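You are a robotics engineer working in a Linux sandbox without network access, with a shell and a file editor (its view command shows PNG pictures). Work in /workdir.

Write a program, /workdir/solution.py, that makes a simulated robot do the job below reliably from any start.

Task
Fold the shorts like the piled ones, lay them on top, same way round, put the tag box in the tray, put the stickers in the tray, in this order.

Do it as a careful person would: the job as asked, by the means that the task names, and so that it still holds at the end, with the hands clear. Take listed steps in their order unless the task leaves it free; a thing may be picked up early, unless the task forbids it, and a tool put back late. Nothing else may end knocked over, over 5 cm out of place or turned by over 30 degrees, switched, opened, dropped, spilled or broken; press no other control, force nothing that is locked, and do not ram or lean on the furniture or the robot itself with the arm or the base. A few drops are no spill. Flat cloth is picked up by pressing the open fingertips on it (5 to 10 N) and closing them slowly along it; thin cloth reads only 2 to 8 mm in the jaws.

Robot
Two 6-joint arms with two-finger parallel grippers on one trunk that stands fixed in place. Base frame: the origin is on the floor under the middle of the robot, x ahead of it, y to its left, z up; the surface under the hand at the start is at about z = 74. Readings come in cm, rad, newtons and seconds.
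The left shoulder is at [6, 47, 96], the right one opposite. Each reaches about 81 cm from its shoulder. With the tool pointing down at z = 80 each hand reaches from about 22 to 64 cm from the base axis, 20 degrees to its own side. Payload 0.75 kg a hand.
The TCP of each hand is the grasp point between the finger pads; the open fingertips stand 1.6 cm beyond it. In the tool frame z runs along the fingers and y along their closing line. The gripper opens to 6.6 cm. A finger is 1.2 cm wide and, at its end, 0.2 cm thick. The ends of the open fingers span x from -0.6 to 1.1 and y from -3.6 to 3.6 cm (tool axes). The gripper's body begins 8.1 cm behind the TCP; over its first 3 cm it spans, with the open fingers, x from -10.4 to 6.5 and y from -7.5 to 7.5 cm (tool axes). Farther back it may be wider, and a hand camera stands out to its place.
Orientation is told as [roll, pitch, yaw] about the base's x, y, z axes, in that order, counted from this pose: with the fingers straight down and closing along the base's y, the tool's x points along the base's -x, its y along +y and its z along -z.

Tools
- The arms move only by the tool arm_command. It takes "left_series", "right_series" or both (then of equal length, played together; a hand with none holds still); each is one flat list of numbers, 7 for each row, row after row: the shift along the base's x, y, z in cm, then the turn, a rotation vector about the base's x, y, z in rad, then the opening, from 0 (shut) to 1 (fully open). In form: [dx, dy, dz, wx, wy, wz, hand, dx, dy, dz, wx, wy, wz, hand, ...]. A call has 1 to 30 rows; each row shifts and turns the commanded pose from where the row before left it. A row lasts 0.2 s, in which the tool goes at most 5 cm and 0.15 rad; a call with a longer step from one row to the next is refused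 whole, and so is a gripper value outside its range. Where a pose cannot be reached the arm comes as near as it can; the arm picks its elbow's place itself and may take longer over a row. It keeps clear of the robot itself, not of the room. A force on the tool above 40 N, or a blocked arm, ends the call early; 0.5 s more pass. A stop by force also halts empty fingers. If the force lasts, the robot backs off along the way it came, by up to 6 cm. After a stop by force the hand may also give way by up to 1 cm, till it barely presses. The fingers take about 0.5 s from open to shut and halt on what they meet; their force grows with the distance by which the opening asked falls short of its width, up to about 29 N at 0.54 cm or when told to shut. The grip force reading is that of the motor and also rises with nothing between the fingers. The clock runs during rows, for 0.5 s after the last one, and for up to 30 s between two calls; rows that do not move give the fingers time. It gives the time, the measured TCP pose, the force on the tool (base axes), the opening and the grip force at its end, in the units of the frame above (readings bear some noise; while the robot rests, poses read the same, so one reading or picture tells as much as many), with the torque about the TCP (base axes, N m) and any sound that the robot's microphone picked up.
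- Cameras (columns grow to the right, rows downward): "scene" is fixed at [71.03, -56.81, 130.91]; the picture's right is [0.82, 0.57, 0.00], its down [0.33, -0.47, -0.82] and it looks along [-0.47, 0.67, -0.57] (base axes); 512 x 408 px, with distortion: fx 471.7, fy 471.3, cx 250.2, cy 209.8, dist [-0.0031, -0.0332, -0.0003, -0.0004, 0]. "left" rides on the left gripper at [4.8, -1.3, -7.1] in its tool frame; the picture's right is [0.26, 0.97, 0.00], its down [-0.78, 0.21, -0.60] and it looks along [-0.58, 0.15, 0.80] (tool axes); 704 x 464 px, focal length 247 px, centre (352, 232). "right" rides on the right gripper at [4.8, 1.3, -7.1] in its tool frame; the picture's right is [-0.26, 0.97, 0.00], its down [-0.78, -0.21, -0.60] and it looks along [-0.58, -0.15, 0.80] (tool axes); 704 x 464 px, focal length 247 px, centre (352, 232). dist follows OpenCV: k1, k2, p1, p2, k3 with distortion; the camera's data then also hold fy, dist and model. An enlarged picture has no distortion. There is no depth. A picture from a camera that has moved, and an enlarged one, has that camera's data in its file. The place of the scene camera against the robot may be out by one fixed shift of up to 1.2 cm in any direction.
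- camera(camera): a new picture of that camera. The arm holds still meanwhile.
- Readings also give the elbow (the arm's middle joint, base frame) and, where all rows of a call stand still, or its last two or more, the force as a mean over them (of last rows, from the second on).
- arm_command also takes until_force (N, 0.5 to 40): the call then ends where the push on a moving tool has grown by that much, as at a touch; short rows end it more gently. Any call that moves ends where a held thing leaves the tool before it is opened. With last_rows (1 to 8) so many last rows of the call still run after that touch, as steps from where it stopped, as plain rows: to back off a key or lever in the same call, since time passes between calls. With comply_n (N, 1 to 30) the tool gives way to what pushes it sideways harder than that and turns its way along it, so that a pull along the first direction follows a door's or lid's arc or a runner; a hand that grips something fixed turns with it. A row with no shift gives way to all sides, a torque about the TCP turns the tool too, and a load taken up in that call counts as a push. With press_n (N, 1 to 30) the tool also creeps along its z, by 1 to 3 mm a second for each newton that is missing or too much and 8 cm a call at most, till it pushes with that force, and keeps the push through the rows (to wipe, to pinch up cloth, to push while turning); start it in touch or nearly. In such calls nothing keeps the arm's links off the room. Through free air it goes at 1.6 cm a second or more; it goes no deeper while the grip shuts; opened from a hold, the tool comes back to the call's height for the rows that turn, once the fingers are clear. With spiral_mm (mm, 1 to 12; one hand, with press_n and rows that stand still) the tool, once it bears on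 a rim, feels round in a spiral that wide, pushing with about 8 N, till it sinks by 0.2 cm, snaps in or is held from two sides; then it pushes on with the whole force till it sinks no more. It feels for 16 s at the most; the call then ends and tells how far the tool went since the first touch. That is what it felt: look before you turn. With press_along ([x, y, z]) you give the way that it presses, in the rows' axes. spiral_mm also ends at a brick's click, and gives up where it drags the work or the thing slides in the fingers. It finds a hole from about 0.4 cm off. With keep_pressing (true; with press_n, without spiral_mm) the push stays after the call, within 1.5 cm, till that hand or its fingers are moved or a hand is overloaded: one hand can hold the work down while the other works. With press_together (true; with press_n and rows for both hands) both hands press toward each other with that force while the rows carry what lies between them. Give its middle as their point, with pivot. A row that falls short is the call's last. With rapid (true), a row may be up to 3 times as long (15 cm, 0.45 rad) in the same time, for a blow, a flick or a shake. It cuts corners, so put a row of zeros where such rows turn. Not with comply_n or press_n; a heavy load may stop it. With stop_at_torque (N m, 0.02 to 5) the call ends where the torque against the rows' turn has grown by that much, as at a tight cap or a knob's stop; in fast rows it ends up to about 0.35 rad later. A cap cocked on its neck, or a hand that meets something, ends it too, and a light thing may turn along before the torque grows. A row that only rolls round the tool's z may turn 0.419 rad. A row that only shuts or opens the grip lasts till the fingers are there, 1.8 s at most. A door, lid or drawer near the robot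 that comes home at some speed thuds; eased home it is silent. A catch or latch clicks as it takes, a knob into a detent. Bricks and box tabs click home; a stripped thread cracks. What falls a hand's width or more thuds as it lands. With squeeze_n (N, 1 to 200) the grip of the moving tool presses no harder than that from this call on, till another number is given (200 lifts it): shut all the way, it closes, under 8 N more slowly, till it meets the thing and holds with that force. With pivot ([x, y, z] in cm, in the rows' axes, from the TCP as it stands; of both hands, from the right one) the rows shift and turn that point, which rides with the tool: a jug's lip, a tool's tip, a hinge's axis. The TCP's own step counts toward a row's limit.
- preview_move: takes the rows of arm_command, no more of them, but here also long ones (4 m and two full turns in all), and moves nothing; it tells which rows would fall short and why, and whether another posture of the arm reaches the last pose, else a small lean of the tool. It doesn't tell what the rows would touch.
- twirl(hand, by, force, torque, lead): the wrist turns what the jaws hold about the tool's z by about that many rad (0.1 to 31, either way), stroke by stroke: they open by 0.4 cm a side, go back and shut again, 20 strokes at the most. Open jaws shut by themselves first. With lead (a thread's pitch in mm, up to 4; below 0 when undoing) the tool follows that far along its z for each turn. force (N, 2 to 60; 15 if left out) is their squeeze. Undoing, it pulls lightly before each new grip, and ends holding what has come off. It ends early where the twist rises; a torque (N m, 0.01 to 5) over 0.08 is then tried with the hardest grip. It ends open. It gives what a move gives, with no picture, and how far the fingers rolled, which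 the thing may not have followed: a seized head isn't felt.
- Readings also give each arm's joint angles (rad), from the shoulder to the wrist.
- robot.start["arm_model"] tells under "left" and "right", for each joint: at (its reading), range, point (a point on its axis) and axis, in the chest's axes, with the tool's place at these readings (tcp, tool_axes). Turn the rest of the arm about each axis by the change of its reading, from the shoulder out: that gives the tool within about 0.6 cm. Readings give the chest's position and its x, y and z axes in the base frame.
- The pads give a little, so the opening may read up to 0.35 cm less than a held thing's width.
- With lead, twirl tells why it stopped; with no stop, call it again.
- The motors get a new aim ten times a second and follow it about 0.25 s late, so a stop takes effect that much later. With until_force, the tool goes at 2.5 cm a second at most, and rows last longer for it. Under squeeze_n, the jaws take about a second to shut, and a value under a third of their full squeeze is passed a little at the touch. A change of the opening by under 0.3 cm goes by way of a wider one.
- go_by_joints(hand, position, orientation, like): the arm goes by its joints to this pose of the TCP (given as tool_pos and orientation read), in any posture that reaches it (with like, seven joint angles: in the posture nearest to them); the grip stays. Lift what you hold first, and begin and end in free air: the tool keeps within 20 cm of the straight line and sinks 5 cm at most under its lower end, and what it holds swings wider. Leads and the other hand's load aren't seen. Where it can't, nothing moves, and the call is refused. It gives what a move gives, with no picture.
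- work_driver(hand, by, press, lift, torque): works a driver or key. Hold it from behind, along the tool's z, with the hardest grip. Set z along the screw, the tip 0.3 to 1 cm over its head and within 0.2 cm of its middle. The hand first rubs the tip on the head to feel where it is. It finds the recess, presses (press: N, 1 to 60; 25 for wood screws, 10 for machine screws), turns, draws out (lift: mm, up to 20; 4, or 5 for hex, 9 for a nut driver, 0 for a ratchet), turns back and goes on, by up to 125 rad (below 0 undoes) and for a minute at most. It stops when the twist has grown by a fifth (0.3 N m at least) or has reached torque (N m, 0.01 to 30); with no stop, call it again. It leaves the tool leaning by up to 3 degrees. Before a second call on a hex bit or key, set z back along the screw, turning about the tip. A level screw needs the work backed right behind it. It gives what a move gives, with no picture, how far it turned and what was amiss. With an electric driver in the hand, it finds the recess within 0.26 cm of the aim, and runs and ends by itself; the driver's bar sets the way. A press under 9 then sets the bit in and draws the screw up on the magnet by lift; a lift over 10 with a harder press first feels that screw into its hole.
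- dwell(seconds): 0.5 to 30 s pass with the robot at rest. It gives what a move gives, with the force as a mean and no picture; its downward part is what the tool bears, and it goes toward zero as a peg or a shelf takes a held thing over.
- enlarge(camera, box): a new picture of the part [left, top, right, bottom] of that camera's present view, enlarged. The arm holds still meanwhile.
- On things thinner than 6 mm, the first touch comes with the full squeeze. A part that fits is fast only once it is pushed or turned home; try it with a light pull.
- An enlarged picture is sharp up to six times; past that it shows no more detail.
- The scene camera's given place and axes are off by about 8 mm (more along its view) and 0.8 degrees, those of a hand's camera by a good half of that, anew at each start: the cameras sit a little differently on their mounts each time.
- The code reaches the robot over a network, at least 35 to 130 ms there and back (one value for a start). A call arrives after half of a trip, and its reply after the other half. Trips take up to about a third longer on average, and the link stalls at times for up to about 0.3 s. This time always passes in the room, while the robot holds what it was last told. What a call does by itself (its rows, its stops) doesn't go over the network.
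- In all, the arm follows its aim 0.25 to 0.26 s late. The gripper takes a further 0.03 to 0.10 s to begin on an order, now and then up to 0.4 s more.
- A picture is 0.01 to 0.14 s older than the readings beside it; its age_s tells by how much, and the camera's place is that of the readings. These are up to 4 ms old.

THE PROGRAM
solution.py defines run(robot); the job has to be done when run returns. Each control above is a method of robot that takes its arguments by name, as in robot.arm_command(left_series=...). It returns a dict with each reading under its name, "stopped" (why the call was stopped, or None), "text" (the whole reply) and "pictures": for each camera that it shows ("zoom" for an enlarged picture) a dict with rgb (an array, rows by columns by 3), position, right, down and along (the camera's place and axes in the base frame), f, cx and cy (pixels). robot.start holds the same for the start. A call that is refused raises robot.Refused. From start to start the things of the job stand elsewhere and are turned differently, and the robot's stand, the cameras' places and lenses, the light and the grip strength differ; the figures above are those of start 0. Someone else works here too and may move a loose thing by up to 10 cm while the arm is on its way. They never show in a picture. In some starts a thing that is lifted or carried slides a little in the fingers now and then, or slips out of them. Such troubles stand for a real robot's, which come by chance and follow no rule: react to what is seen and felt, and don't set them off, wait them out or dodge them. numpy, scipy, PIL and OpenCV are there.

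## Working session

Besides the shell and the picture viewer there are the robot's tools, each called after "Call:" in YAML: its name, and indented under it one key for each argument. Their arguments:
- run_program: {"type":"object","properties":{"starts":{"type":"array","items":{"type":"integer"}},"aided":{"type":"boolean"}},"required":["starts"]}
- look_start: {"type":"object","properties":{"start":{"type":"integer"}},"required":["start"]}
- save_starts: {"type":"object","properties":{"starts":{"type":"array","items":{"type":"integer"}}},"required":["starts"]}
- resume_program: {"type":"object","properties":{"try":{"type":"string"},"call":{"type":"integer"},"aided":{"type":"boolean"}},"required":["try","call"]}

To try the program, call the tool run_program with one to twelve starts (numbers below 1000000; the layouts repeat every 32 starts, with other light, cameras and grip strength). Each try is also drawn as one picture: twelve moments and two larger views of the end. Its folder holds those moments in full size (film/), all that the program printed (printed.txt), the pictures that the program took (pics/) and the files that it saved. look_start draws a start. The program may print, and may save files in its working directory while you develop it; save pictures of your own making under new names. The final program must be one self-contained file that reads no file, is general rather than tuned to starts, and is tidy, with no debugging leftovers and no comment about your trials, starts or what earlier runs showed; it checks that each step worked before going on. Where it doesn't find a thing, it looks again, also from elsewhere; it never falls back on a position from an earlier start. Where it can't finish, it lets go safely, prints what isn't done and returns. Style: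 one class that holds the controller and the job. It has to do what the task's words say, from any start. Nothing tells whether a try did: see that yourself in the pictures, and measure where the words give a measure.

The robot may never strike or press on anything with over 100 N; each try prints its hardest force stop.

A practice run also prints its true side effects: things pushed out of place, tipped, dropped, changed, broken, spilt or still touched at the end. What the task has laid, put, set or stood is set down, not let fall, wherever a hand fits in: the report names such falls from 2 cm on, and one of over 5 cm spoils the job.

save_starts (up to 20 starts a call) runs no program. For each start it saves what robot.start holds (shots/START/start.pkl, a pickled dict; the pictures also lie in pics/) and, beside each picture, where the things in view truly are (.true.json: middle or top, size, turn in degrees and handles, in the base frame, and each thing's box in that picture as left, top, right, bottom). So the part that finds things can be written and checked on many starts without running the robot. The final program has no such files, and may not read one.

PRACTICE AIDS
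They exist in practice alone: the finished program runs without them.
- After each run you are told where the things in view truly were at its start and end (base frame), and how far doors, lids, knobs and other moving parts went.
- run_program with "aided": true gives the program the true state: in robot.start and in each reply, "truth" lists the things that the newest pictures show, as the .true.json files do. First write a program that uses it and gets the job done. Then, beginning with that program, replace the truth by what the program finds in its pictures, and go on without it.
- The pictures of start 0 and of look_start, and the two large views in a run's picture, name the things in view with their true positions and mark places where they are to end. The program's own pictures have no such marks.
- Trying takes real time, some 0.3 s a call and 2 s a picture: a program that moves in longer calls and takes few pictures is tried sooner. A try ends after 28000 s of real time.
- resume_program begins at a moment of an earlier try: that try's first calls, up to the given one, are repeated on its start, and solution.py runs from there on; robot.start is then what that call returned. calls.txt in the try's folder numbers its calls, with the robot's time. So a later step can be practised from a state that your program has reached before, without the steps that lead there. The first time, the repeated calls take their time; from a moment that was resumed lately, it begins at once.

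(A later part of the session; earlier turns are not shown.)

View /workdir/view/t.png

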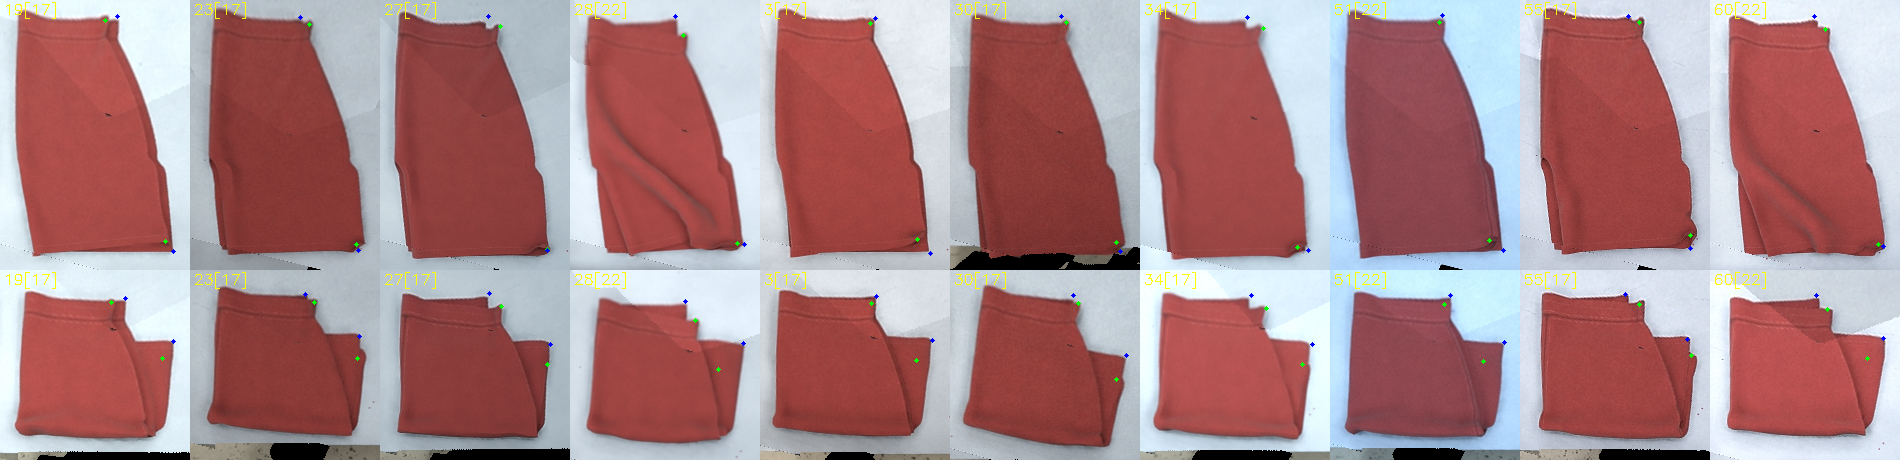

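```bash
cd /workdir && wc -l src/*.py && cat src/a_core.py src/b_vision.py
```

```text
  309 src/a_core.py
  165 src/b_vision.py
   74 src/c_survey.py
  174 src/d_fold.py
   65 src/e_stack.py
  190 src/f_tray.py
    4 src/z_end.py
  981 total
"""Fold the shorts like the piled ones, stack them, then put the tag box and stickers in the tray.

Lengths are in cm and angles in degrees unless noted. Hand poses are those of the fingertips.
"""
import cv2
import numpy as np
from scipy import ndimage, optimize
from scipy.spatial import cKDTree
from scipy.spatial.transform import Rotation

HANDS = ("left", "right")
UP = np.array([0.0, 0.0, 1.0])
TIP = 1.6                       # fingertips beyond the TCP
FULL_WIDTH = 6.6                # jaws wide open
ROW_LIMITS = (4.9, 0.147)       # longest shift and turn (rad) of a row
NEAREST = 27.0                  # least x at which a low hand is clear of the robot's bench
HIDDEN, BARE, CLOTH, TRAY = range(4)  # pixel labels
CELL = 0.25                     # side of a cell of the top view
MAP_X = np.arange(0, 110, CELL)
MAP_Y = np.arange(-125, 75, CELL)
# Spread of an arm's unknown errors: six joint zeros, its base's place, its camera's turn and place.
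ERROR_SPREAD = np.r_[np.radians([0.8, 0.6, 0.6, 3, 1.5, 3]), [0.5] * 3, np.radians([0.4] * 3), [0.15] * 3]
SIZES = {"tag box": (7.0, 4.5, 2.8), "stickers": (5.4, 5.4, 2.6)}
TRAY_RIM, TRAY_FLOOR = 4.0, 0.4


def attitude(yaw=0.0, lean=0.0):
    """Fingers down, closing across the direction `yaw` and leaning toward it."""
    return Rotation.from_euler("ZY", [yaw, -lean], degrees=True)


def pointing(turn):
    return turn.apply(-UP)


def heading(yaw):
    return np.array([np.cos(np.radians(yaw)), np.sin(np.radians(yaw))])


def bearing(vector):
    return float(np.degrees(np.arctan2(vector[1], vector[0])))


def wrap(angle, period=360):
    return (angle + period / 2) % period - period / 2


def place(pose, points):
    """Table coordinates of points given in the plane frame pose = (x, y, yaw)."""
    return np.asarray(points, float) @ np.array([heading(pose[2]), heading(pose[2] + 90)]) + pose[:2]


def relative(pose, points):
    """The inverse of place."""
    return (np.asarray(points, float) - pose[:2]) @ np.array([heading(pose[2]), heading(pose[2] + 90)]).T


def farthest(points, direction):
    return points[np.argmax(points @ direction)]


def centroid(outline):
    moments = cv2.moments(outline.astype(np.float32))
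    return np.array([moments["m10"], moments["m01"]]) / moments["m00"]


def normals(outline, span=3):
    """Outward normals of a counter-clockwise outline."""
    along = np.roll(outline, -span, 0) - np.roll(outline, span, 0)
    return along[:, ::-1] * [1, -1] / (np.linalg.norm(along, axis=1, keepdims=True) + 1e-9)


class FoldingJob:
    """The controller of both arms, the vision and the steps of the job."""

    def __init__(self, robot):
        self.robot = robot
        self.reply = robot.start
        self.table = 74.0
        self.errors = {hand: np.zeros(len(ERROR_SPREAD)) for hand in HANDS}
        self.shoulder, self.aim, self.goal, self.opening = {}, {}, {}, {}
        for hand in HANDS:
            model = robot.start["arm_model"][hand]
            joints = np.array([model["point"][i] for i in (1, 3, 5)] + [model["tcp"]])
            self.shoulder[hand] = joints[0] + robot.start["chest position"]
            self.upper_arm, self.forearm, self.wrist_length = np.linalg.norm(np.diff(joints, axis=0), axis=1)
            self.opening[hand] = min(1.0, robot.start[hand + "_gripper_width"] / FULL_WIDTH)
            self.take_up(hand)

    # ------------------------------------------------------------------ kinematics

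    def posture(self, hand, tcp, turn):
        """The places of the elbow and the wrist for a pose of the TCP."""
        wrist = tcp - self.wrist_length * pointing(turn)
        span = wrist - self.shoulder[hand]
        length = np.linalg.norm(span)
        cosine = (self.upper_arm ** 2 + length ** 2 - self.forearm ** 2) / (2 * self.upper_arm * length)
        rise = np.arcsin(span[2] / length) + np.arccos(min(cosine, 1.0))
        upper = np.r_[heading(bearing(span)) * np.cos(rise), np.sin(rise)]
        return self.shoulder[hand] + self.upper_arm * upper, wrist

    def reaches(self, hand, tip, turn):
        """Whether the pose leaves the shoulder, elbow and wrist joints some room."""
        high = tip[2] > self.table + 30
        tcp, turn = self.corrected(hand, tip - TIP * pointing(turn), turn, -1)
        elbow, wrist = self.posture(hand, tcp, turn)
        return (np.linalg.norm(wrist - self.shoulder[hand]) < self.upper_arm + self.forearm - (2.5 if high else 0.8)
                and elbow[2] - self.shoulder[hand][2] > self.upper_arm * np.sin(0.21)
                and (wrist - elbow) @ pointing(turn) > self.forearm * np.cos(2.1))

    def outward(self, hand, point):
        return bearing(np.asarray(point[:2]) - self.shoulder[hand][:2])

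    def distance(self, hand, point):
        return np.linalg.norm(np.asarray(point[:2]) - self.shoulder[hand][:2])

    def tilts(self, hand, point):
        """Ever larger turns that lean the fingers away from the shoulder."""
        axis = np.r_[heading(self.outward(hand, point) - 90), 0]
        return (Rotation.from_rotvec(np.radians(lean) * axis) for lean in range(75))

    def leaned(self, hand, tip, turn):
        """The attitude, leaned as far as reaching the place needs."""
        for tilt in self.tilts(hand, tip):
            if self.reaches(hand, tip, tilt * turn):
                return tilt * turn
        raise RuntimeError(f"the {hand} hand cannot reach {np.round(tip)}")

    def level_pose(self, hand, tip, yaw, least=0):
        """The yaw nearest to a given one, and the least lean, to press on a place with both fingertips."""
        outward = self.outward(hand, tip)
        sign = 1 if abs(wrap(yaw - outward)) < 90 else -1
        for turned in yaw + np.linspace(0, wrap(outward - yaw, 180), 16):
            for lean in range(least, 48):
                if self.reaches(hand, tip - 0.8 * UP, attitude(turned, sign * lean)):
                    return turned, sign * lean
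        raise RuntimeError(f"the {hand} hand cannot press at {np.round(tip)}")

    def spot(self, hand, xy, height, yaw, least=0):
        tip = np.r_[xy, self.table + height]
        return tip, attitude(*self.level_pose(hand, tip, yaw, least))

    def sensitivity(self, hand, tcp, turn, point, camera=False):
        """How each of the arm's errors turns (rows 0-2) and shifts (rows 3-5) a point of the hand."""
        elbow, wrist = self.posture(hand, tcp, turn)
        shoulder, fingers = self.shoulder[hand], pointing(turn)
        across = np.r_[heading(bearing(wrist - shoulder) + 90), 0]
        forearm = (wrist - elbow) / np.linalg.norm(wrist - elbow)
        bend = np.cross(forearm, fingers)
        axes = np.array([UP, across, across, forearm, bend / np.linalg.norm(bend), fingers])
        matrix = np.zeros((6, len(ERROR_SPREAD)))
        matrix[:3, :6] = axes.T
        matrix[3:, :6] = np.cross(axes, point - np.array([shoulder, shoulder, elbow, wrist, wrist, wrist])).T
        matrix[3:, 6:9] = np.eye(3)
        if camera:
            matrix[:3, 9:12] = matrix[3:, 12:] = turn.as_matrix()
        return matrix

    def corrected(self, hand, tcp, turn, sign=1):
        """The true pose for a pose as the arm reads it; with sign -1 the other way round."""
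        error = sign * self.sensitivity(hand, tcp, turn, tcp) @ self.errors[hand]
        return tcp + error[3:], Rotation.from_rotvec(error[:3]) * turn

    def reading(self, hand):
        return (np.array(self.reply[hand + "_tool_pos"], float),
                Rotation.from_euler("xyz", self.reply[hand + "_orientation"]))

    def pose(self, hand):
        tcp, turn = self.corrected(hand, *self.reading(hand))
        return tcp + TIP * pointing(turn), turn

    def width(self, hand):
        return self.reply[hand + "_gripper_width"]

    # ------------------------------------------------------------------ motion

    def take_up(self, hand):
        """Go on from where the hand has got to."""
        self.aim[hand] = self.reading(hand)
        self.goal[hand] = self.pose(hand)

    def rows(self, hand, waypoints, step=4.0, opening=None):
        """Rows (tip, attitude, opening) from the present goal through waypoints (tip, attitude)."""
        track = []
        for (start, start_turn), (end, end_turn) in zip([self.goal[hand], *waypoints], waypoints):
            swing = (end_turn * start_turn.inv()).as_rotvec()
            count = int(max(np.linalg.norm(end - start) / step, np.linalg.norm(swing) / 0.12)) + 1
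            for part in np.arange(1, count + 1) / count:
                tip = start + (end - start) * part
                track.append((tip, self.leaned(hand, tip, Rotation.from_rotvec(swing * part) * start_turn),
                              self.opening[hand] if opening is None else opening))
        return track

    def step_to(self, hand, tip, turn):
        """The pose to command for a true pose, and the shift and turn from the present command."""
        aim = self.corrected(hand, tip - TIP * pointing(turn), turn, -1)
        return aim, np.r_[aim[0] - self.aim[hand][0], (aim[1] * self.aim[hand][1].inv()).as_rotvec()]

    def play(self, tracks, **options):
        """Send the rows of one or both hands; False if they did not all run."""
        series = {hand + "_series": [] for hand in tracks}
        total = 0
        for index in range(max(len(track) for track in tracks.values())):
            steps = {}
            for hand, track in tracks.items():
                tip, turn, self.opening[hand] = track[min(index, len(track) - 1)]
                self.goal[hand] = tip, turn
                self.aim[hand], steps[hand] = self.step_to(hand, tip, turn)
            parts = int(max((np.linalg.norm(step.reshape(2, 3), axis=1) / ROW_LIMITS).max() for step in steps.values())) + 1
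            total += parts
            for hand, step in steps.items():
                series[hand + "_series"] += np.r_[step / parts, self.opening[hand]].tolist() * parts
        for first in range(0, total, 30):
            self.reply = self.robot.arm_command(
                **{name: numbers[7 * first:7 * (first + 30)] for name, numbers in series.items()}, **options)
            if self.reply["stopped"] or "out of reach" in self.reply["text"]:
                for hand in tracks:
                    self.take_up(hand)
                return False
        if "press_n" in options:
            for hand in tracks:
                self.aim[hand][0][2] = self.reading(hand)[0][2]
                self.goal[hand] = np.r_[self.goal[hand][0][:2], self.pose(hand)[0][2]], self.goal[hand][1]
        return True

    def possible(self, hand, tip, turn):
        """Whether the robot would take up the pose, its own body considered."""
        row = np.r_[self.step_to(hand, tip, self.leaned(hand, tip, turn))[1], self.opening[hand]].tolist()
        return "fall short" not in self.robot.preview_move(**{hand + "_series": row})["text"]

    def move(self, hand, *waypoints, step=4.0, opening=None, **options):
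        return self.play({hand: self.rows(hand, waypoints, step, opening)}, **options)

    def hold(self, hands, count, opening=None, **options):
        """Rows that stand still, to press or to work the fingers."""
        return self.play({hand: [(*self.goal[hand], self.opening[hand] if opening is None else opening)] * count
                          for hand in hands}, **options)

    def settle(self, *hands):
        """Steer out what the soft joints have fallen short by."""
        for _ in range(3):
            off = []
            for hand in hands:
                (tip, turn), (goal_tip, goal_turn) = self.pose(hand), self.goal[hand]
                shift = np.clip(tip - goal_tip, -2, 2)
                swing = np.clip((turn * goal_turn.inv()).as_rotvec(), -0.07, 0.07)
                if np.linalg.norm(shift) > 0.35 or np.linalg.norm(swing) > 0.03:
                    self.aim[hand] = self.aim[hand][0] + 0.8 * shift, Rotation.from_rotvec(0.6 * swing) * self.aim[hand][1]
                    off.append(hand)
            if not off:
                return
            self.hold(off, 1)

    def travel(self, hand, tip, turn, opening=None):
        """Go through free air, passing well above everything on the table."""
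        start, start_turn = self.goal[hand]
        clear = self.table + 13
        waypoints = [(np.r_[start[:2], clear], start_turn)] if start[2] < clear else []
        if tip[2] < clear:
            waypoints.append((np.r_[tip[:2], clear], turn))
        if not self.move(hand, *waypoints, (tip, turn), opening=opening):
            self.move(hand, (np.r_[tip[:2], max(tip[2], clear)], turn), (tip, turn), opening=opening)

    def press(self, hands, force):
        """Press the fingertips down until they sink no more."""
        for count in (10, 5, 5, 5, 5, 5):
            before = [self.pose(hand)[0][2] for hand in hands]
            self.hold(hands, count, press_n=force, press_along=[0, 0, -1])
            if all(z - self.pose(hand)[0][2] < 0.1 for hand, z in zip(hands, before)):
                return

    def touch_down(self, spots, opening, force):
        """Set the open fingertips of each hand on its spot (tip, attitude) and press."""
        for hand, (tip, turn) in spots.items():
            self.travel(hand, tip + 2 * UP, turn, opening)
        self.settle(*spots)
        self.press(list(spots), force)

    def gripping(self, *hands):
        return all(self.opening[hand] == 0 and self.width(hand) > 0.1 for hand in hands)

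    def pinch(self, spots, opening, force):
        """Gather the cloth under each hand between its fingers; a hand that misses tries again."""
        for extra in (0, 1, 2):
            self.touch_down(spots, min(1, opening + 0.15 * extra), force + extra)
            for _ in range(3):
                closing = {hand: [(*self.goal[hand], self.opening[hand] * part) for part in (0.75, 0.5, 0.25, 0, 0)]
                           for hand in spots}
                if self.play(closing, press_n=force + extra, press_along=[0, 0, -1]):
                    break
                self.opening.update({hand: np.clip(self.width(hand) / FULL_WIDTH, 0, 1) for hand in spots})
                self.press(list(spots), force + extra)
            self.hold(spots, 2, opening=0)
            spots = {hand: spot for hand, spot in spots.items() if not self.gripping(hand)}
            if not spots:
                return
            self.let_go(spots)
        raise RuntimeError("the fingers got no hold of the cloth")

    def let_go(self, hands, opening=0.6, back=3.0):
        """Open, draw back along the fingers and rise."""
        self.hold(hands, 2, opening=opening)
        tracks = {}
        for hand in hands:
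            tip, turn = self.goal[hand]
            free = tip - back * pointing(turn)
            tracks[hand] = self.rows(hand, [(free, turn), (free + 7 * UP, turn)], step=2)
        self.play(tracks)

    # ------------------------------------------------------------------ vision

    def snap(self, hand, picture=None):
        """A picture of a hand's camera, with its pixels labelled and its pose's sensitivity."""
        view = dict(picture or self.robot.camera(camera=hand)["pictures"][hand], hand=hand)
        view["sensitivity"] = self.sensitivity(hand, *self.reading(hand), np.array(view["position"]), camera=True)
        view.update(tool=self.reading(hand), open=self.width(hand) > FULL_WIDTH - 0.15)
        view["smooth"] = cv2.GaussianBlur(view["rgb"].astype(np.float32), (0, 0), 0.8)
        red, green, blue = view["smooth"].transpose(2, 0, 1)
        cloth = (red - green > 0.15 * (red + green + 40)) & (green - blue < 0.5 * (red - green))
        bright = green > 0.5 * np.percentile(green, 97)
        yellow = green - blue > 0.18 * (green + blue + 60)
        view["labels"] = np.select([cloth, yellow, bright], [CLOTH, TRAY, BARE], HIDDEN).astype(np.uint8)
        return view

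    def look(self, hand, xy, distance, yaw=0):
        """Two views with the fingers pointing at a place: the open ones show what the shut ones hide."""
        for tilt in self.tilts(hand, xy):
            tip, turn = np.r_[xy, self.table] + tilt.apply(distance * UP), tilt * attitude(yaw)
            if self.reaches(hand, tip, turn):
                break
        else:
            tip, turn = np.r_[xy, self.table + distance], attitude(yaw)
        self.travel(hand, tip, turn, opening=0)
        views = [self.snap(hand)]
        self.hold([hand], 1, opening=1)
        return views + [self.snap(hand)]

    def watch(self, centre):
        """Views that together show a garment around a place."""
        side = 1 if self.outward("right", centre) > 0 else -1
        return self.look("right", centre + [2, -10 * side], 34, 75 * side) + self.look("right", centre + [-12, 2], 40)

    def camera_pose(self, view):
        """The true place of a view's camera and its axes (right, down, along)."""
        error = view["sensitivity"] @ self.errors[view["hand"]]
        axes = Rotation.from_rotvec(error[:3]).apply([view["right"], view["down"], view["along"]])
        return view["position"] + error[3:], axes

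    def project(self, view, points):
        eye, axes = self.camera_pose(view)
        seen = (points - eye) @ axes.T
        return view["f"] * seen[..., :2] / np.maximum(seen[..., 2:], 1e-3) + [view["cx"] - 0.5, view["cy"] - 0.5]

    def unproject(self, view, pixels, height):
        """Where the rays through pixels meet the plane at a height above the table."""
        eye, axes = self.camera_pose(view)
        rays = (np.asarray(pixels) + 0.5 - [view["cx"], view["cy"]]) / view["f"] @ axes[:2] + axes[2]
        return eye + rays * (self.table + height - eye[2]) / np.minimum(rays[..., 2:], -0.05)

    def top_view(self, views, height, kind=CLOTH):
        """The cells at a height that show this kind of surface in some view and another in none."""
        cells = np.stack(np.broadcast_arrays(MAP_X[None], MAP_Y[:, None], self.table + height), -1)
        labels = np.array([cv2.remap(view["labels"], np.clip(self.project(view, cells), -9, 9999).astype(np.float32),
                                     None, cv2.INTER_NEAREST) for view in views])
        mask = (labels == kind).any(0) & np.isin(labels, (kind, HIDDEN)).all(0)
        return cv2.morphologyEx(mask.astype(np.uint8), cv2.MORPH_OPEN, np.ones((3, 3), np.uint8))

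    @staticmethod
    def outlines(mask):
        """Counter-clockwise outlines of the larger patches of a top view, the largest first."""
        contours = cv2.findContours(mask, cv2.RETR_EXTERNAL, cv2.CHAIN_APPROX_NONE)[0]
        found = []
        for contour in sorted(contours, key=cv2.contourArea, reverse=True):
            if cv2.contourArea(contour) * CELL ** 2 > 150:
                line = ndimage.gaussian_filter1d(contour[::-1, 0] * CELL + [MAP_X[0], MAP_Y[0]], 1, axis=0, mode="wrap")
                found.append(line + CELL / 2 * normals(line))
        return found

    def cloth_near(self, views, height, point):
        found = self.outlines(self.top_view(views, height))
        if not found:
            raise RuntimeError("the shorts are not in sight")
        return min(found, key=lambda line: np.linalg.norm(line.mean(0) - point))

    @staticmethod
    def cloth_edges(view):
        """Pixels where cloth borders on the bare table, each with a pixel just outside it."""
        found = [np.zeros((0, 2, 2))]
        bare = (view["labels"] == BARE).astype(np.uint8)
        for contour in cv2.findContours((view["labels"] == CLOTH).astype(np.uint8), cv2.RETR_EXTERNAL,
                                        cv2.CHAIN_APPROX_NONE)[0]:
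            if len(contour) > 150:
                line = ndimage.gaussian_filter1d(contour[::-1, 0].astype(float), 1.2, axis=0, mode="wrap")
                out = normals(line)
                keep = ndimage.map_coordinates(bare, (line + 4 * out).T[::-1], order=0) > 0
                found.append(np.stack([line + 0.5 * out, line + 0.5 * out + out[:, ::-1] * [-1, 1]], 1)[keep])
        return np.concatenate(found)

    def find_mount(self, hand, views):
        """Find how far a camera sits off its given place from where it sees the fingertips' corners."""
        views = [view for view in views if view["hand"] == hand and view["open"]]
        dark = np.all([view["labels"] == HIDDEN for view in views], 0)
        fingers = np.argwhere(ndimage.binary_opening(dark, iterations=2))[:, ::-1]
        view = views[-1]
        tcp, turn = view["tool"]
        tips = tcp + turn.apply([[-0.85, side * FULL_WIDTH / 2, -TIP] for side in (-1, 1)])
        seen = []
        for tip, other in (tips, tips[::-1]):
            pixel = self.project(view, tip)
            inward = bearing(self.project(view, other) - pixel)
            side = bearing(self.project(view, tip - turn.apply([1, 0, 0])) - pixel)
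            near = fingers[np.linalg.norm(fingers - pixel, axis=1) < 45]
            seen.append(farthest(near, heading(side + 45 * np.sign(wrap(inward - side)))) if len(near) else pixel)

        def misses(shift):
            self.errors[hand][-3:] = shift
            return np.r_[(self.project(view, tips) - seen).ravel(), 2 * shift]

        self.errors[hand][-3:] = optimize.least_squares(misses, np.zeros(3)).x
        return misses(self.errors[hand][-3:].copy())[:4]

    def calibrate(self, views):
        """Find the arms' errors that make the edges of the flat cloth agree between all views."""
        size = len(ERROR_SPREAD)
        edges = [(view, pixels) for view in views for pixels in [self.cloth_edges(view)] if len(pixels) > 50]
        prior = np.tile(ERROR_SPREAD, 2) ** -2.0
        assumed = np.concatenate([self.errors[hand] for hand in HANDS])
        for gate in np.geomspace(8, 0.4, 24):
            clouds = []
            for view, pixels in edges:
                eye = self.camera_pose(view)[0]
                point, ahead = self.unproject(view, pixels, 0.5).transpose(1, 0, 2)
                along = (ahead - point)[:, :2]
                out = along[:, ::-1] * [1, -1] / np.linalg.norm(along, axis=1, keepdims=True)
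                ray = point - eye
                pull = np.c_[out, -(out * ray[:, :2]).sum(1) / ray[:, 2]]
                slope = np.zeros((len(point), 2 * size))
                first = HANDS.index(view["hand"]) * size
                slope[:, first:first + size] = np.c_[np.cross(ray, pull), pull] @ view["sensitivity"]
                near = np.linalg.norm(ray, axis=1) < -2.2 * ray[:, 2]
                clouds.append((np.c_[point[:, :2], 2 * gate * out][near], out[near], slope[near]))
            misses, slopes = [], []
            for i, (keys, out, slope) in enumerate(clouds):
                tree = cKDTree(keys)
                for other_keys, _, other_slope in clouds[:i]:
                    gap, index = tree.query(other_keys[::2], distance_upper_bound=gate + 0.2)
                    hit, index = np.isfinite(gap), index[np.isfinite(gap)]
                    misses.append(((other_keys[::2][hit] - keys[index])[:, :2] * out[index]).sum(1))
                    slopes.append(other_slope[::2][hit] - slope[index])
            misses, slopes = np.concatenate(misses), np.concatenate(slopes)
            weights = 1 / (misses ** 2 + (gate / 3) ** 2) / 300
            errors = np.concatenate([self.errors[hand] for hand in HANDS])
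            errors -= np.linalg.solve(slopes.T * weights @ slopes + np.diag(prior),
                                      slopes.T @ (weights * misses) + prior * (errors - assumed))
            self.errors = dict(zip(HANDS, errors.reshape(2, -1)))
        for hand in HANDS:
            tcp, turn = self.corrected(hand, *self.aim[hand])
            self.goal[hand] = tcp + TIP * pointing(turn), turn
        return np.median(np.abs(misses)), len(misses)

    @staticmethod
    def register(shape, outline, pose):
        """The plane pose near a first guess that lays a shape's outline on a seen outline."""
        pose, tree, out = np.array(pose, float), cKDTree(shape), normals(shape)
        for scale in np.geomspace(6, 0.7, 20):
            points = relative(pose, outline)
            index = tree.query(points)[1]
            misses = ((points - shape[index]) * out[index]).sum(1)
            slopes = np.c_[out[index], points[:, 0] * out[index, 1] - points[:, 1] * out[index, 0]]
            weights = 1 / np.hypot(misses, scale)
            change = np.linalg.lstsq(slopes * weights[:, None], misses * weights, rcond=None)[0]
            pose = np.r_[place(pose, change[:2]), pose[2] + np.degrees(change[2])]
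        return pose, misses
```

```bash
cd /workdir && cat src/c_survey.py
```

```text
    # ------------------------------------------------------------------ survey

    def park(self, hand):
        side = 1 if hand == "left" else -1
        self.travel(hand, np.array([32, 40 * side, self.table + 36]), attitude())

    def survey(self):
        """Calibrate both arms on the flat shorts, then measure the shorts and the pile."""
        views = [self.snap(hand, self.robot.start["pictures"][hand]) for hand in HANDS]
        self.park("left")
        for y in (-25, -55, 0):
            views += self.look("right", (30, y), 44)
            found = self.outlines(self.top_view(views[-2:], 0.5))
            if found:
                break
        else:
            raise RuntimeError("no shorts were found")
        corner = np.array([found[0][:, 0].min(), (found[0][:, 1].min() + found[0][:, 1].max()) / 2])
        stations = {"right": ((12, 12, 22, 0), (30, 0, 22, 0), (24, 0, 36, -80), (24, -20, 36, 70), (8, -24, 44, 0)),
                    "left": ((4, 30, 40, 0), (20, 26, 32, -85), (8, 26, 20, -30))}
        seen = {hand: [view for ahead, aside, height, yaw in places
                       for view in self.look(hand, corner + [ahead, aside], height, yaw)]
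                for hand, places in stations.items()}
        self.park("left")
        for hand in HANDS:
            self.find_mount(hand, views + seen[hand])
        self.calibrate(views + seen["right"] + seen["left"])
        self.measure_shorts(self.cloth_near(views[2:] + seen["right"], 0.5, found[0].mean(0)))
        self.measure_pile(seen["right"][-2:])

    def measure_shorts(self, outline):
        """Their frame starts between the hems and runs along the middle seam to the waist."""
        hull = cv2.convexHull(outline.astype(np.float32))
        depth = np.array([cv2.pointPolygonTest(hull, tuple(point), True) for point in outline])
        outline, depth = np.roll(outline, -depth.argmax(), 0), np.roll(depth, -depth.argmax())
        pose = np.r_[outline[0], bearing(outline[0] - outline[depth > 0.3 * depth[0]].mean(0))]
        pose = (pose + self.register((relative(pose, outline) * [1, -1])[::-1], outline, pose)[0]) / 2
        pose[:2] = place(pose, [np.percentile(relative(pose, outline)[:, 0], 8), 0])
        self.lie, self.shape = pose, relative(pose, outline)
        self.first_lie = pose.copy()
        self.length = np.percentile(self.shape[:, 0], 94)
        self.hem_width = np.ptp(self.shape[:, 1]) / 2
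        self.waist_width = np.ptp(self.shape[self.shape[:, 0] > self.length - 2, 1]) / 2
        side = self.shape[:np.argmax((self.shape[:, 1] > 0) & (self.shape[:, 0] > self.length - 3))]
        self.half_shape = np.vstack([side, np.linspace(side[-1], side[0], 100)[1:-1]])

    def measure_pile(self, overview):
        """Its outline by sight, its height by a light touch."""
        middle = place(self.lie, self.shape.mean(0))
        found = [line for line in self.outlines(self.top_view(overview, 2))
                 if np.linalg.norm(line.mean(0) - middle) > 25]
        centre = found[0].mean(0) if found else middle + [0, -1.5 * self.hem_width]
        views = overview + self.watch(centre)
        centre = self.cloth_near(views, 2, centre).mean(0)
        if np.linalg.norm(centre - middle) < 25:
            raise RuntimeError("the pile was not found")
        self.touch_down({"right": self.spot("right", centre, 5, self.outward("right", centre))}, 1, 3)
        self.pile_height = self.pose("right")[0][2] - self.table
        self.let_go(["right"], 1)
        outline = self.cloth_near(views, self.pile_height - 0.5, centre)
        self.pile, self.pile_size = self.boxed(outline)
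        self.pile_shape = relative(self.pile, outline)
        self.note("shorts", self.lie, self.length, self.hem_width, self.waist_width, "pile", self.pile, self.pile_size, self.pile_height)

    @staticmethod
    def boxed(outline):
        """The pose and size of the rectangle round an outline, squared to its near, left and far sides."""
        yaw = wrap(cv2.minAreaRect(outline.astype(np.float32))[2], 90)
        facing = wrap(np.degrees(np.arctan2(*normals(outline, 6).T[::-1])) - yaw)
        square = (np.abs(wrap(facing, 90)) < 15) & (np.abs(facing + 90) > 45)
        yaw += wrap(facing[square], 90).sum() / (square.sum() + 1)
        own = relative(np.array([0, 0, yaw]), outline)
        return np.r_[place(np.array([0, 0, yaw]), (own.min(0) + own.max(0)) / 2), yaw], np.ptp(own, axis=0)
```

```bash
cd /workdir && cat src/d_fold.py
```

```text
    # ------------------------------------------------------------------ folding

    def observe(self, point, height):
        """Look at a point of the shorts' frame for their outline, where it lies free on the table."""
        centre = place(self.lie, point)
        outline = self.cloth_near(self.watch(centre), height, centre)
        free = (np.abs(relative(self.pile, outline)) > self.pile_size / 2 + 2.5).any(1)
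        if self.lie[0] < self.first_lie[0] - 1:
            free &= outline[:, 0] > self.first_lie[0] + 2
        if free.sum() < 100:
            raise RuntimeError("the shorts are not in sight")
        return outline[free]

    def slide(self, target, point, height, force=4, lead=0.0):
        """Press on a point of the shorts' frame and draw them whole to a pose, turning `lead` beyond it."""
        ends = [np.r_[place(frame, point), self.table + height] for frame in (self.lie, target)]
        outward = self.outward("right", max(ends, key=lambda tip: self.distance("right", tip)))
        yaws = outward + np.array([-0.5, 0.5]) * wrap(target[2] + lead - self.lie[2])
        lean = max(self.level_pose("right", tip, yaw)[1] for tip, yaw in zip(ends, yaws))
        self.touch_down({"right": (ends[0], attitude(yaws[0], lean))}, 1, force)
        wanted = self.pose("right")[0] + ends[1] - ends[0]
        for _ in range(3):
            lacking = (wanted - self.pose("right")[0]) * [1, 1, 0]
            if np.linalg.norm(lacking) < 0.3:
                break
            self.move("right", (self.goal["right"][0] + lacking, attitude(yaws[1], lean)), step=1.5,
                      press_n=force, press_along=[0, 0, -1])
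        self.let_go(["right"], 1, back=0)
        self.lie = target

    def turn_over(self, corner, yaw, end, crease, arc):
        """Pinch a corner, carry it over a crease of that direction and lay it down; False if it slipped."""
        start = np.r_[corner, self.table + 0.5]
        yaw, lean = self.level_pose("right", start, yaw)
        self.pinch({"right": (start, attitude(yaw, lean))}, 0.65, 6)
        start, turn = self.goal["right"]
        end, end_turn = self.spot("right", end, 2, 2 * crease - yaw)
        swing = (end_turn * turn.inv()).as_rotvec()
        way = [(start + (end - start) * (1 - np.cos(angle)) / 2 + np.array(arc) * np.sin(angle),
                Rotation.from_rotvec(swing * angle / np.pi) * turn) for angle in np.linspace(0, np.pi, 21)[1:]]
        self.move("right", *way, step=3)
        self.settle("right")
        return self.gripping("right")

    def bring_waist_near(self, corner):
        target = self.lie.copy()
        while self.distance("right", place(target, corner)) > 70.5:
            target[0] -= 0.5
        if target[0] < self.lie[0] - 0.6:
            self.slide(target, [0.56 * self.length, 0], 0.4)
        self.lie = self.register(self.shape, self.observe([0.6 * self.length, 0], 0.5), self.lie)[0]
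        self.note("near", target, self.lie)

    def find_right_half(self):
        """Follow the shorts by their lower half; gives the outline in their frame."""
        outline = self.observe([0.55 * self.length, -5], 0.5)
        own = relative(self.lie, outline)
        lower = (own[:, 1] < -8) & ((own[:, 0] < self.length - 8) | (own[:, 1] > 5 - self.waist_width))
        self.lie = self.register(self.shape, outline[lower], self.lie)[0]
        self.note("half", self.lie, "A", farthest(outline, heading(self.lie[2] + 90)))
        return relative(self.lie, outline)

    def fold_waist(self):
        """Lay the left end of the waistband on the right one."""
        corner = [self.length - 2.5, self.waist_width - 1.2]
        for _ in range(3):
            self.bring_waist_near(corner)
            self.turn_over(place(self.lie, corner), self.lie[2] + 25,
                           place(self.lie, [self.length - self.P.get("bu", 0.5), self.P.get("bv", 1.9) - self.waist_width]), self.lie[2], (-2, 0, 14))
            self.let_go(["right"])
            own = self.find_right_half()
            self.loose_corner = farthest(own, [0, 1])
            if own[own[:, 0] > self.length - 4, 1].max() < 5:
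                return
        raise RuntimeError("the waistband did not stay folded")

    def make_room_for_leg(self):
        """Draw the hem back onto the table and away from the pile, keeping the loose corner in reach."""
        for lacking in np.linspace(0, 1, 9):
            target = np.r_[max(self.first_lie[0] + 2 - 4 * lacking, NEAREST), self.first_lie[1] + 5 - 2.5 * lacking, 0]
            if self.distance("right", place(target, self.loose_corner)) < 72:
                break
        self.slide(target, [0.6 * self.length, -7], 1)
        self.loose_corner = farthest(self.find_right_half(), [0, 1])

    def find_half(self):
        """Follow the shorts once folded lengthwise; gives how far their outline sticks out."""
        outline = self.observe(centroid(self.half_shape), 1.2)
        self.lie, misses = self.register(self.half_shape, outline, self.lie)
        self.note("folded half", self.lie, np.percentile(misses, [0, 5, 50, 95, 100]))
        return misses.max()

    def fold_leg(self):
        """Lay the left leg on the right one and stroke its corner out with the inner finger."""
        self.make_room_for_leg()
        end_edge = bearing([self.length, self.hem_width - self.waist_width])
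        for _ in range(3):
            edge = bearing([self.length, -self.waist_width] - self.loose_corner)
            corner = place(self.lie, place(np.r_[self.loose_corner, edge], [0.8, -1.2]))
            if self.turn_over(corner, 15, place(self.lie, [1.2, -self.hem_width - 1.2]),
                              self.lie[2] + (edge + end_edge) / 2, (0, 0, self.P.get("arise", 11))):
                self.hold(["right"], 2, opening=0.5)
                tip, turn = self.goal["right"]
                self.move("right", (tip + np.r_[2.8 * heading(self.lie[2] - 120), 0], turn), step=1)
            self.let_go(["right"], 0.5)
            if self.find_half() < 4:
                return
            self.loose_corner = farthest(self.find_right_half(), [0, 1])
            if self.loose_corner[1] < 8:
                break
        raise RuntimeError("the legs do not lie on each other")

    def tuck_points(self):
        """Where the hands take the cross fold, which leaves the top as long as the pile."""
        line = self.length - self.pile_size[0] + self.P.get("fold", 0.2)
        edge = self.half_shape[np.abs(self.half_shape[:, 0] - line) < 1, 1].min()
        skew = self.P.get("skew", 0.0)
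        return [line - skew, -5], [line + skew, edge + 5]

    def bring_between_hands(self):
        target = np.r_[self.first_lie[0] + 2, min(self.first_lie[1] + self.hem_width - 2, 5), 0]
        while self.distance("left", place(target, self.tuck_points()[0])) > 69:
            target[0] -= 0.5
        for _ in range(3):
            self.slide(target, centroid(self.half_shape) + [1.2, 0], 1)
            self.find_half()
            if all(self.distance(hand, place(self.lie, point)) < 71.5 for hand, point in zip(HANDS, self.tuck_points())):
                return
        raise RuntimeError("the shorts did not come within reach of both hands")

    def carry_fold(self, spots, *way):
        """Take both hands from their spots through steps (ahead, up); False if one lost the cloth."""
        shifts = [np.r_[ahead * heading(self.lie[2]), up] for ahead, up in way]
        self.play({hand: [(tip + shift, self.leaned(hand, tip + shift, turn), 0) for shift in shifts]
                   for hand, (tip, turn) in spots.items()})
        return self.gripping(*HANDS)

    def tuck_legs(self):
        """Lift the shorts by the cross fold till the legs hang, then lay the top down over them."""
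        for _ in range(3):
            self.bring_between_hands()
            spots = {hand: self.spot(hand, place(self.lie, point), 1, self.lie[2] + yaw, 20)
                     for hand, point, yaw in zip(HANDS, self.tuck_points(), (-90, 90))}
            self.pinch(spots, 1, 8)
            end = max(self.first_lie[0], NEAREST) + 1 - spots["left"][0][0]
            top = end + 29
            while top > end + 22 and self.distance("left", spots["left"][0] + [top, 0, 0]) > 74:
                top -= 0.5
            way = np.vstack([np.linspace((0, 0), (top, 25), 18)[1:], np.linspace((top, 25), (top - 3, 18.5), 5)[1:],
                             np.linspace((top - 3, 18.5), (end, 1.5), 19)[1:]])
            if self.carry_fold(spots, *way[:4]):
                break
            self.carry_fold(spots, *way[2::-1])
            self.let_go(HANDS, 0.7)
            self.park("left")
            self.find_half()
        else:
            raise RuntimeError("the cross fold slipped from the fingers")
        self.carry_fold(spots, *way[4:])
        self.let_go(HANDS, 0.7)
        self.park("left")
        middle = (spots["left"][0] + spots["right"][0])[:2] / 2
        self.lie = np.r_[middle + (end + self.pile_size[0] / 2) * heading(self.lie[2]), self.lie[2]]
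        self.measure_packet()

    def measure_packet(self):
        """The folded shorts' frame is the one in which the pile's outline fits theirs."""
        outline = self.observe([0, 0], 1.5)
        self.lie = self.register(self.pile_shape, outline, self.boxed(outline)[0])[0]
        self.packet_shape = relative(self.lie, outline)
        self.note("packet", self.lie, np.ptp(self.packet_shape, axis=0))
        if np.abs(np.ptp(self.packet_shape, axis=0) - self.pile_size).max() > 6:
            raise RuntimeError("the shorts did not fold to the size of the piled ones")
```

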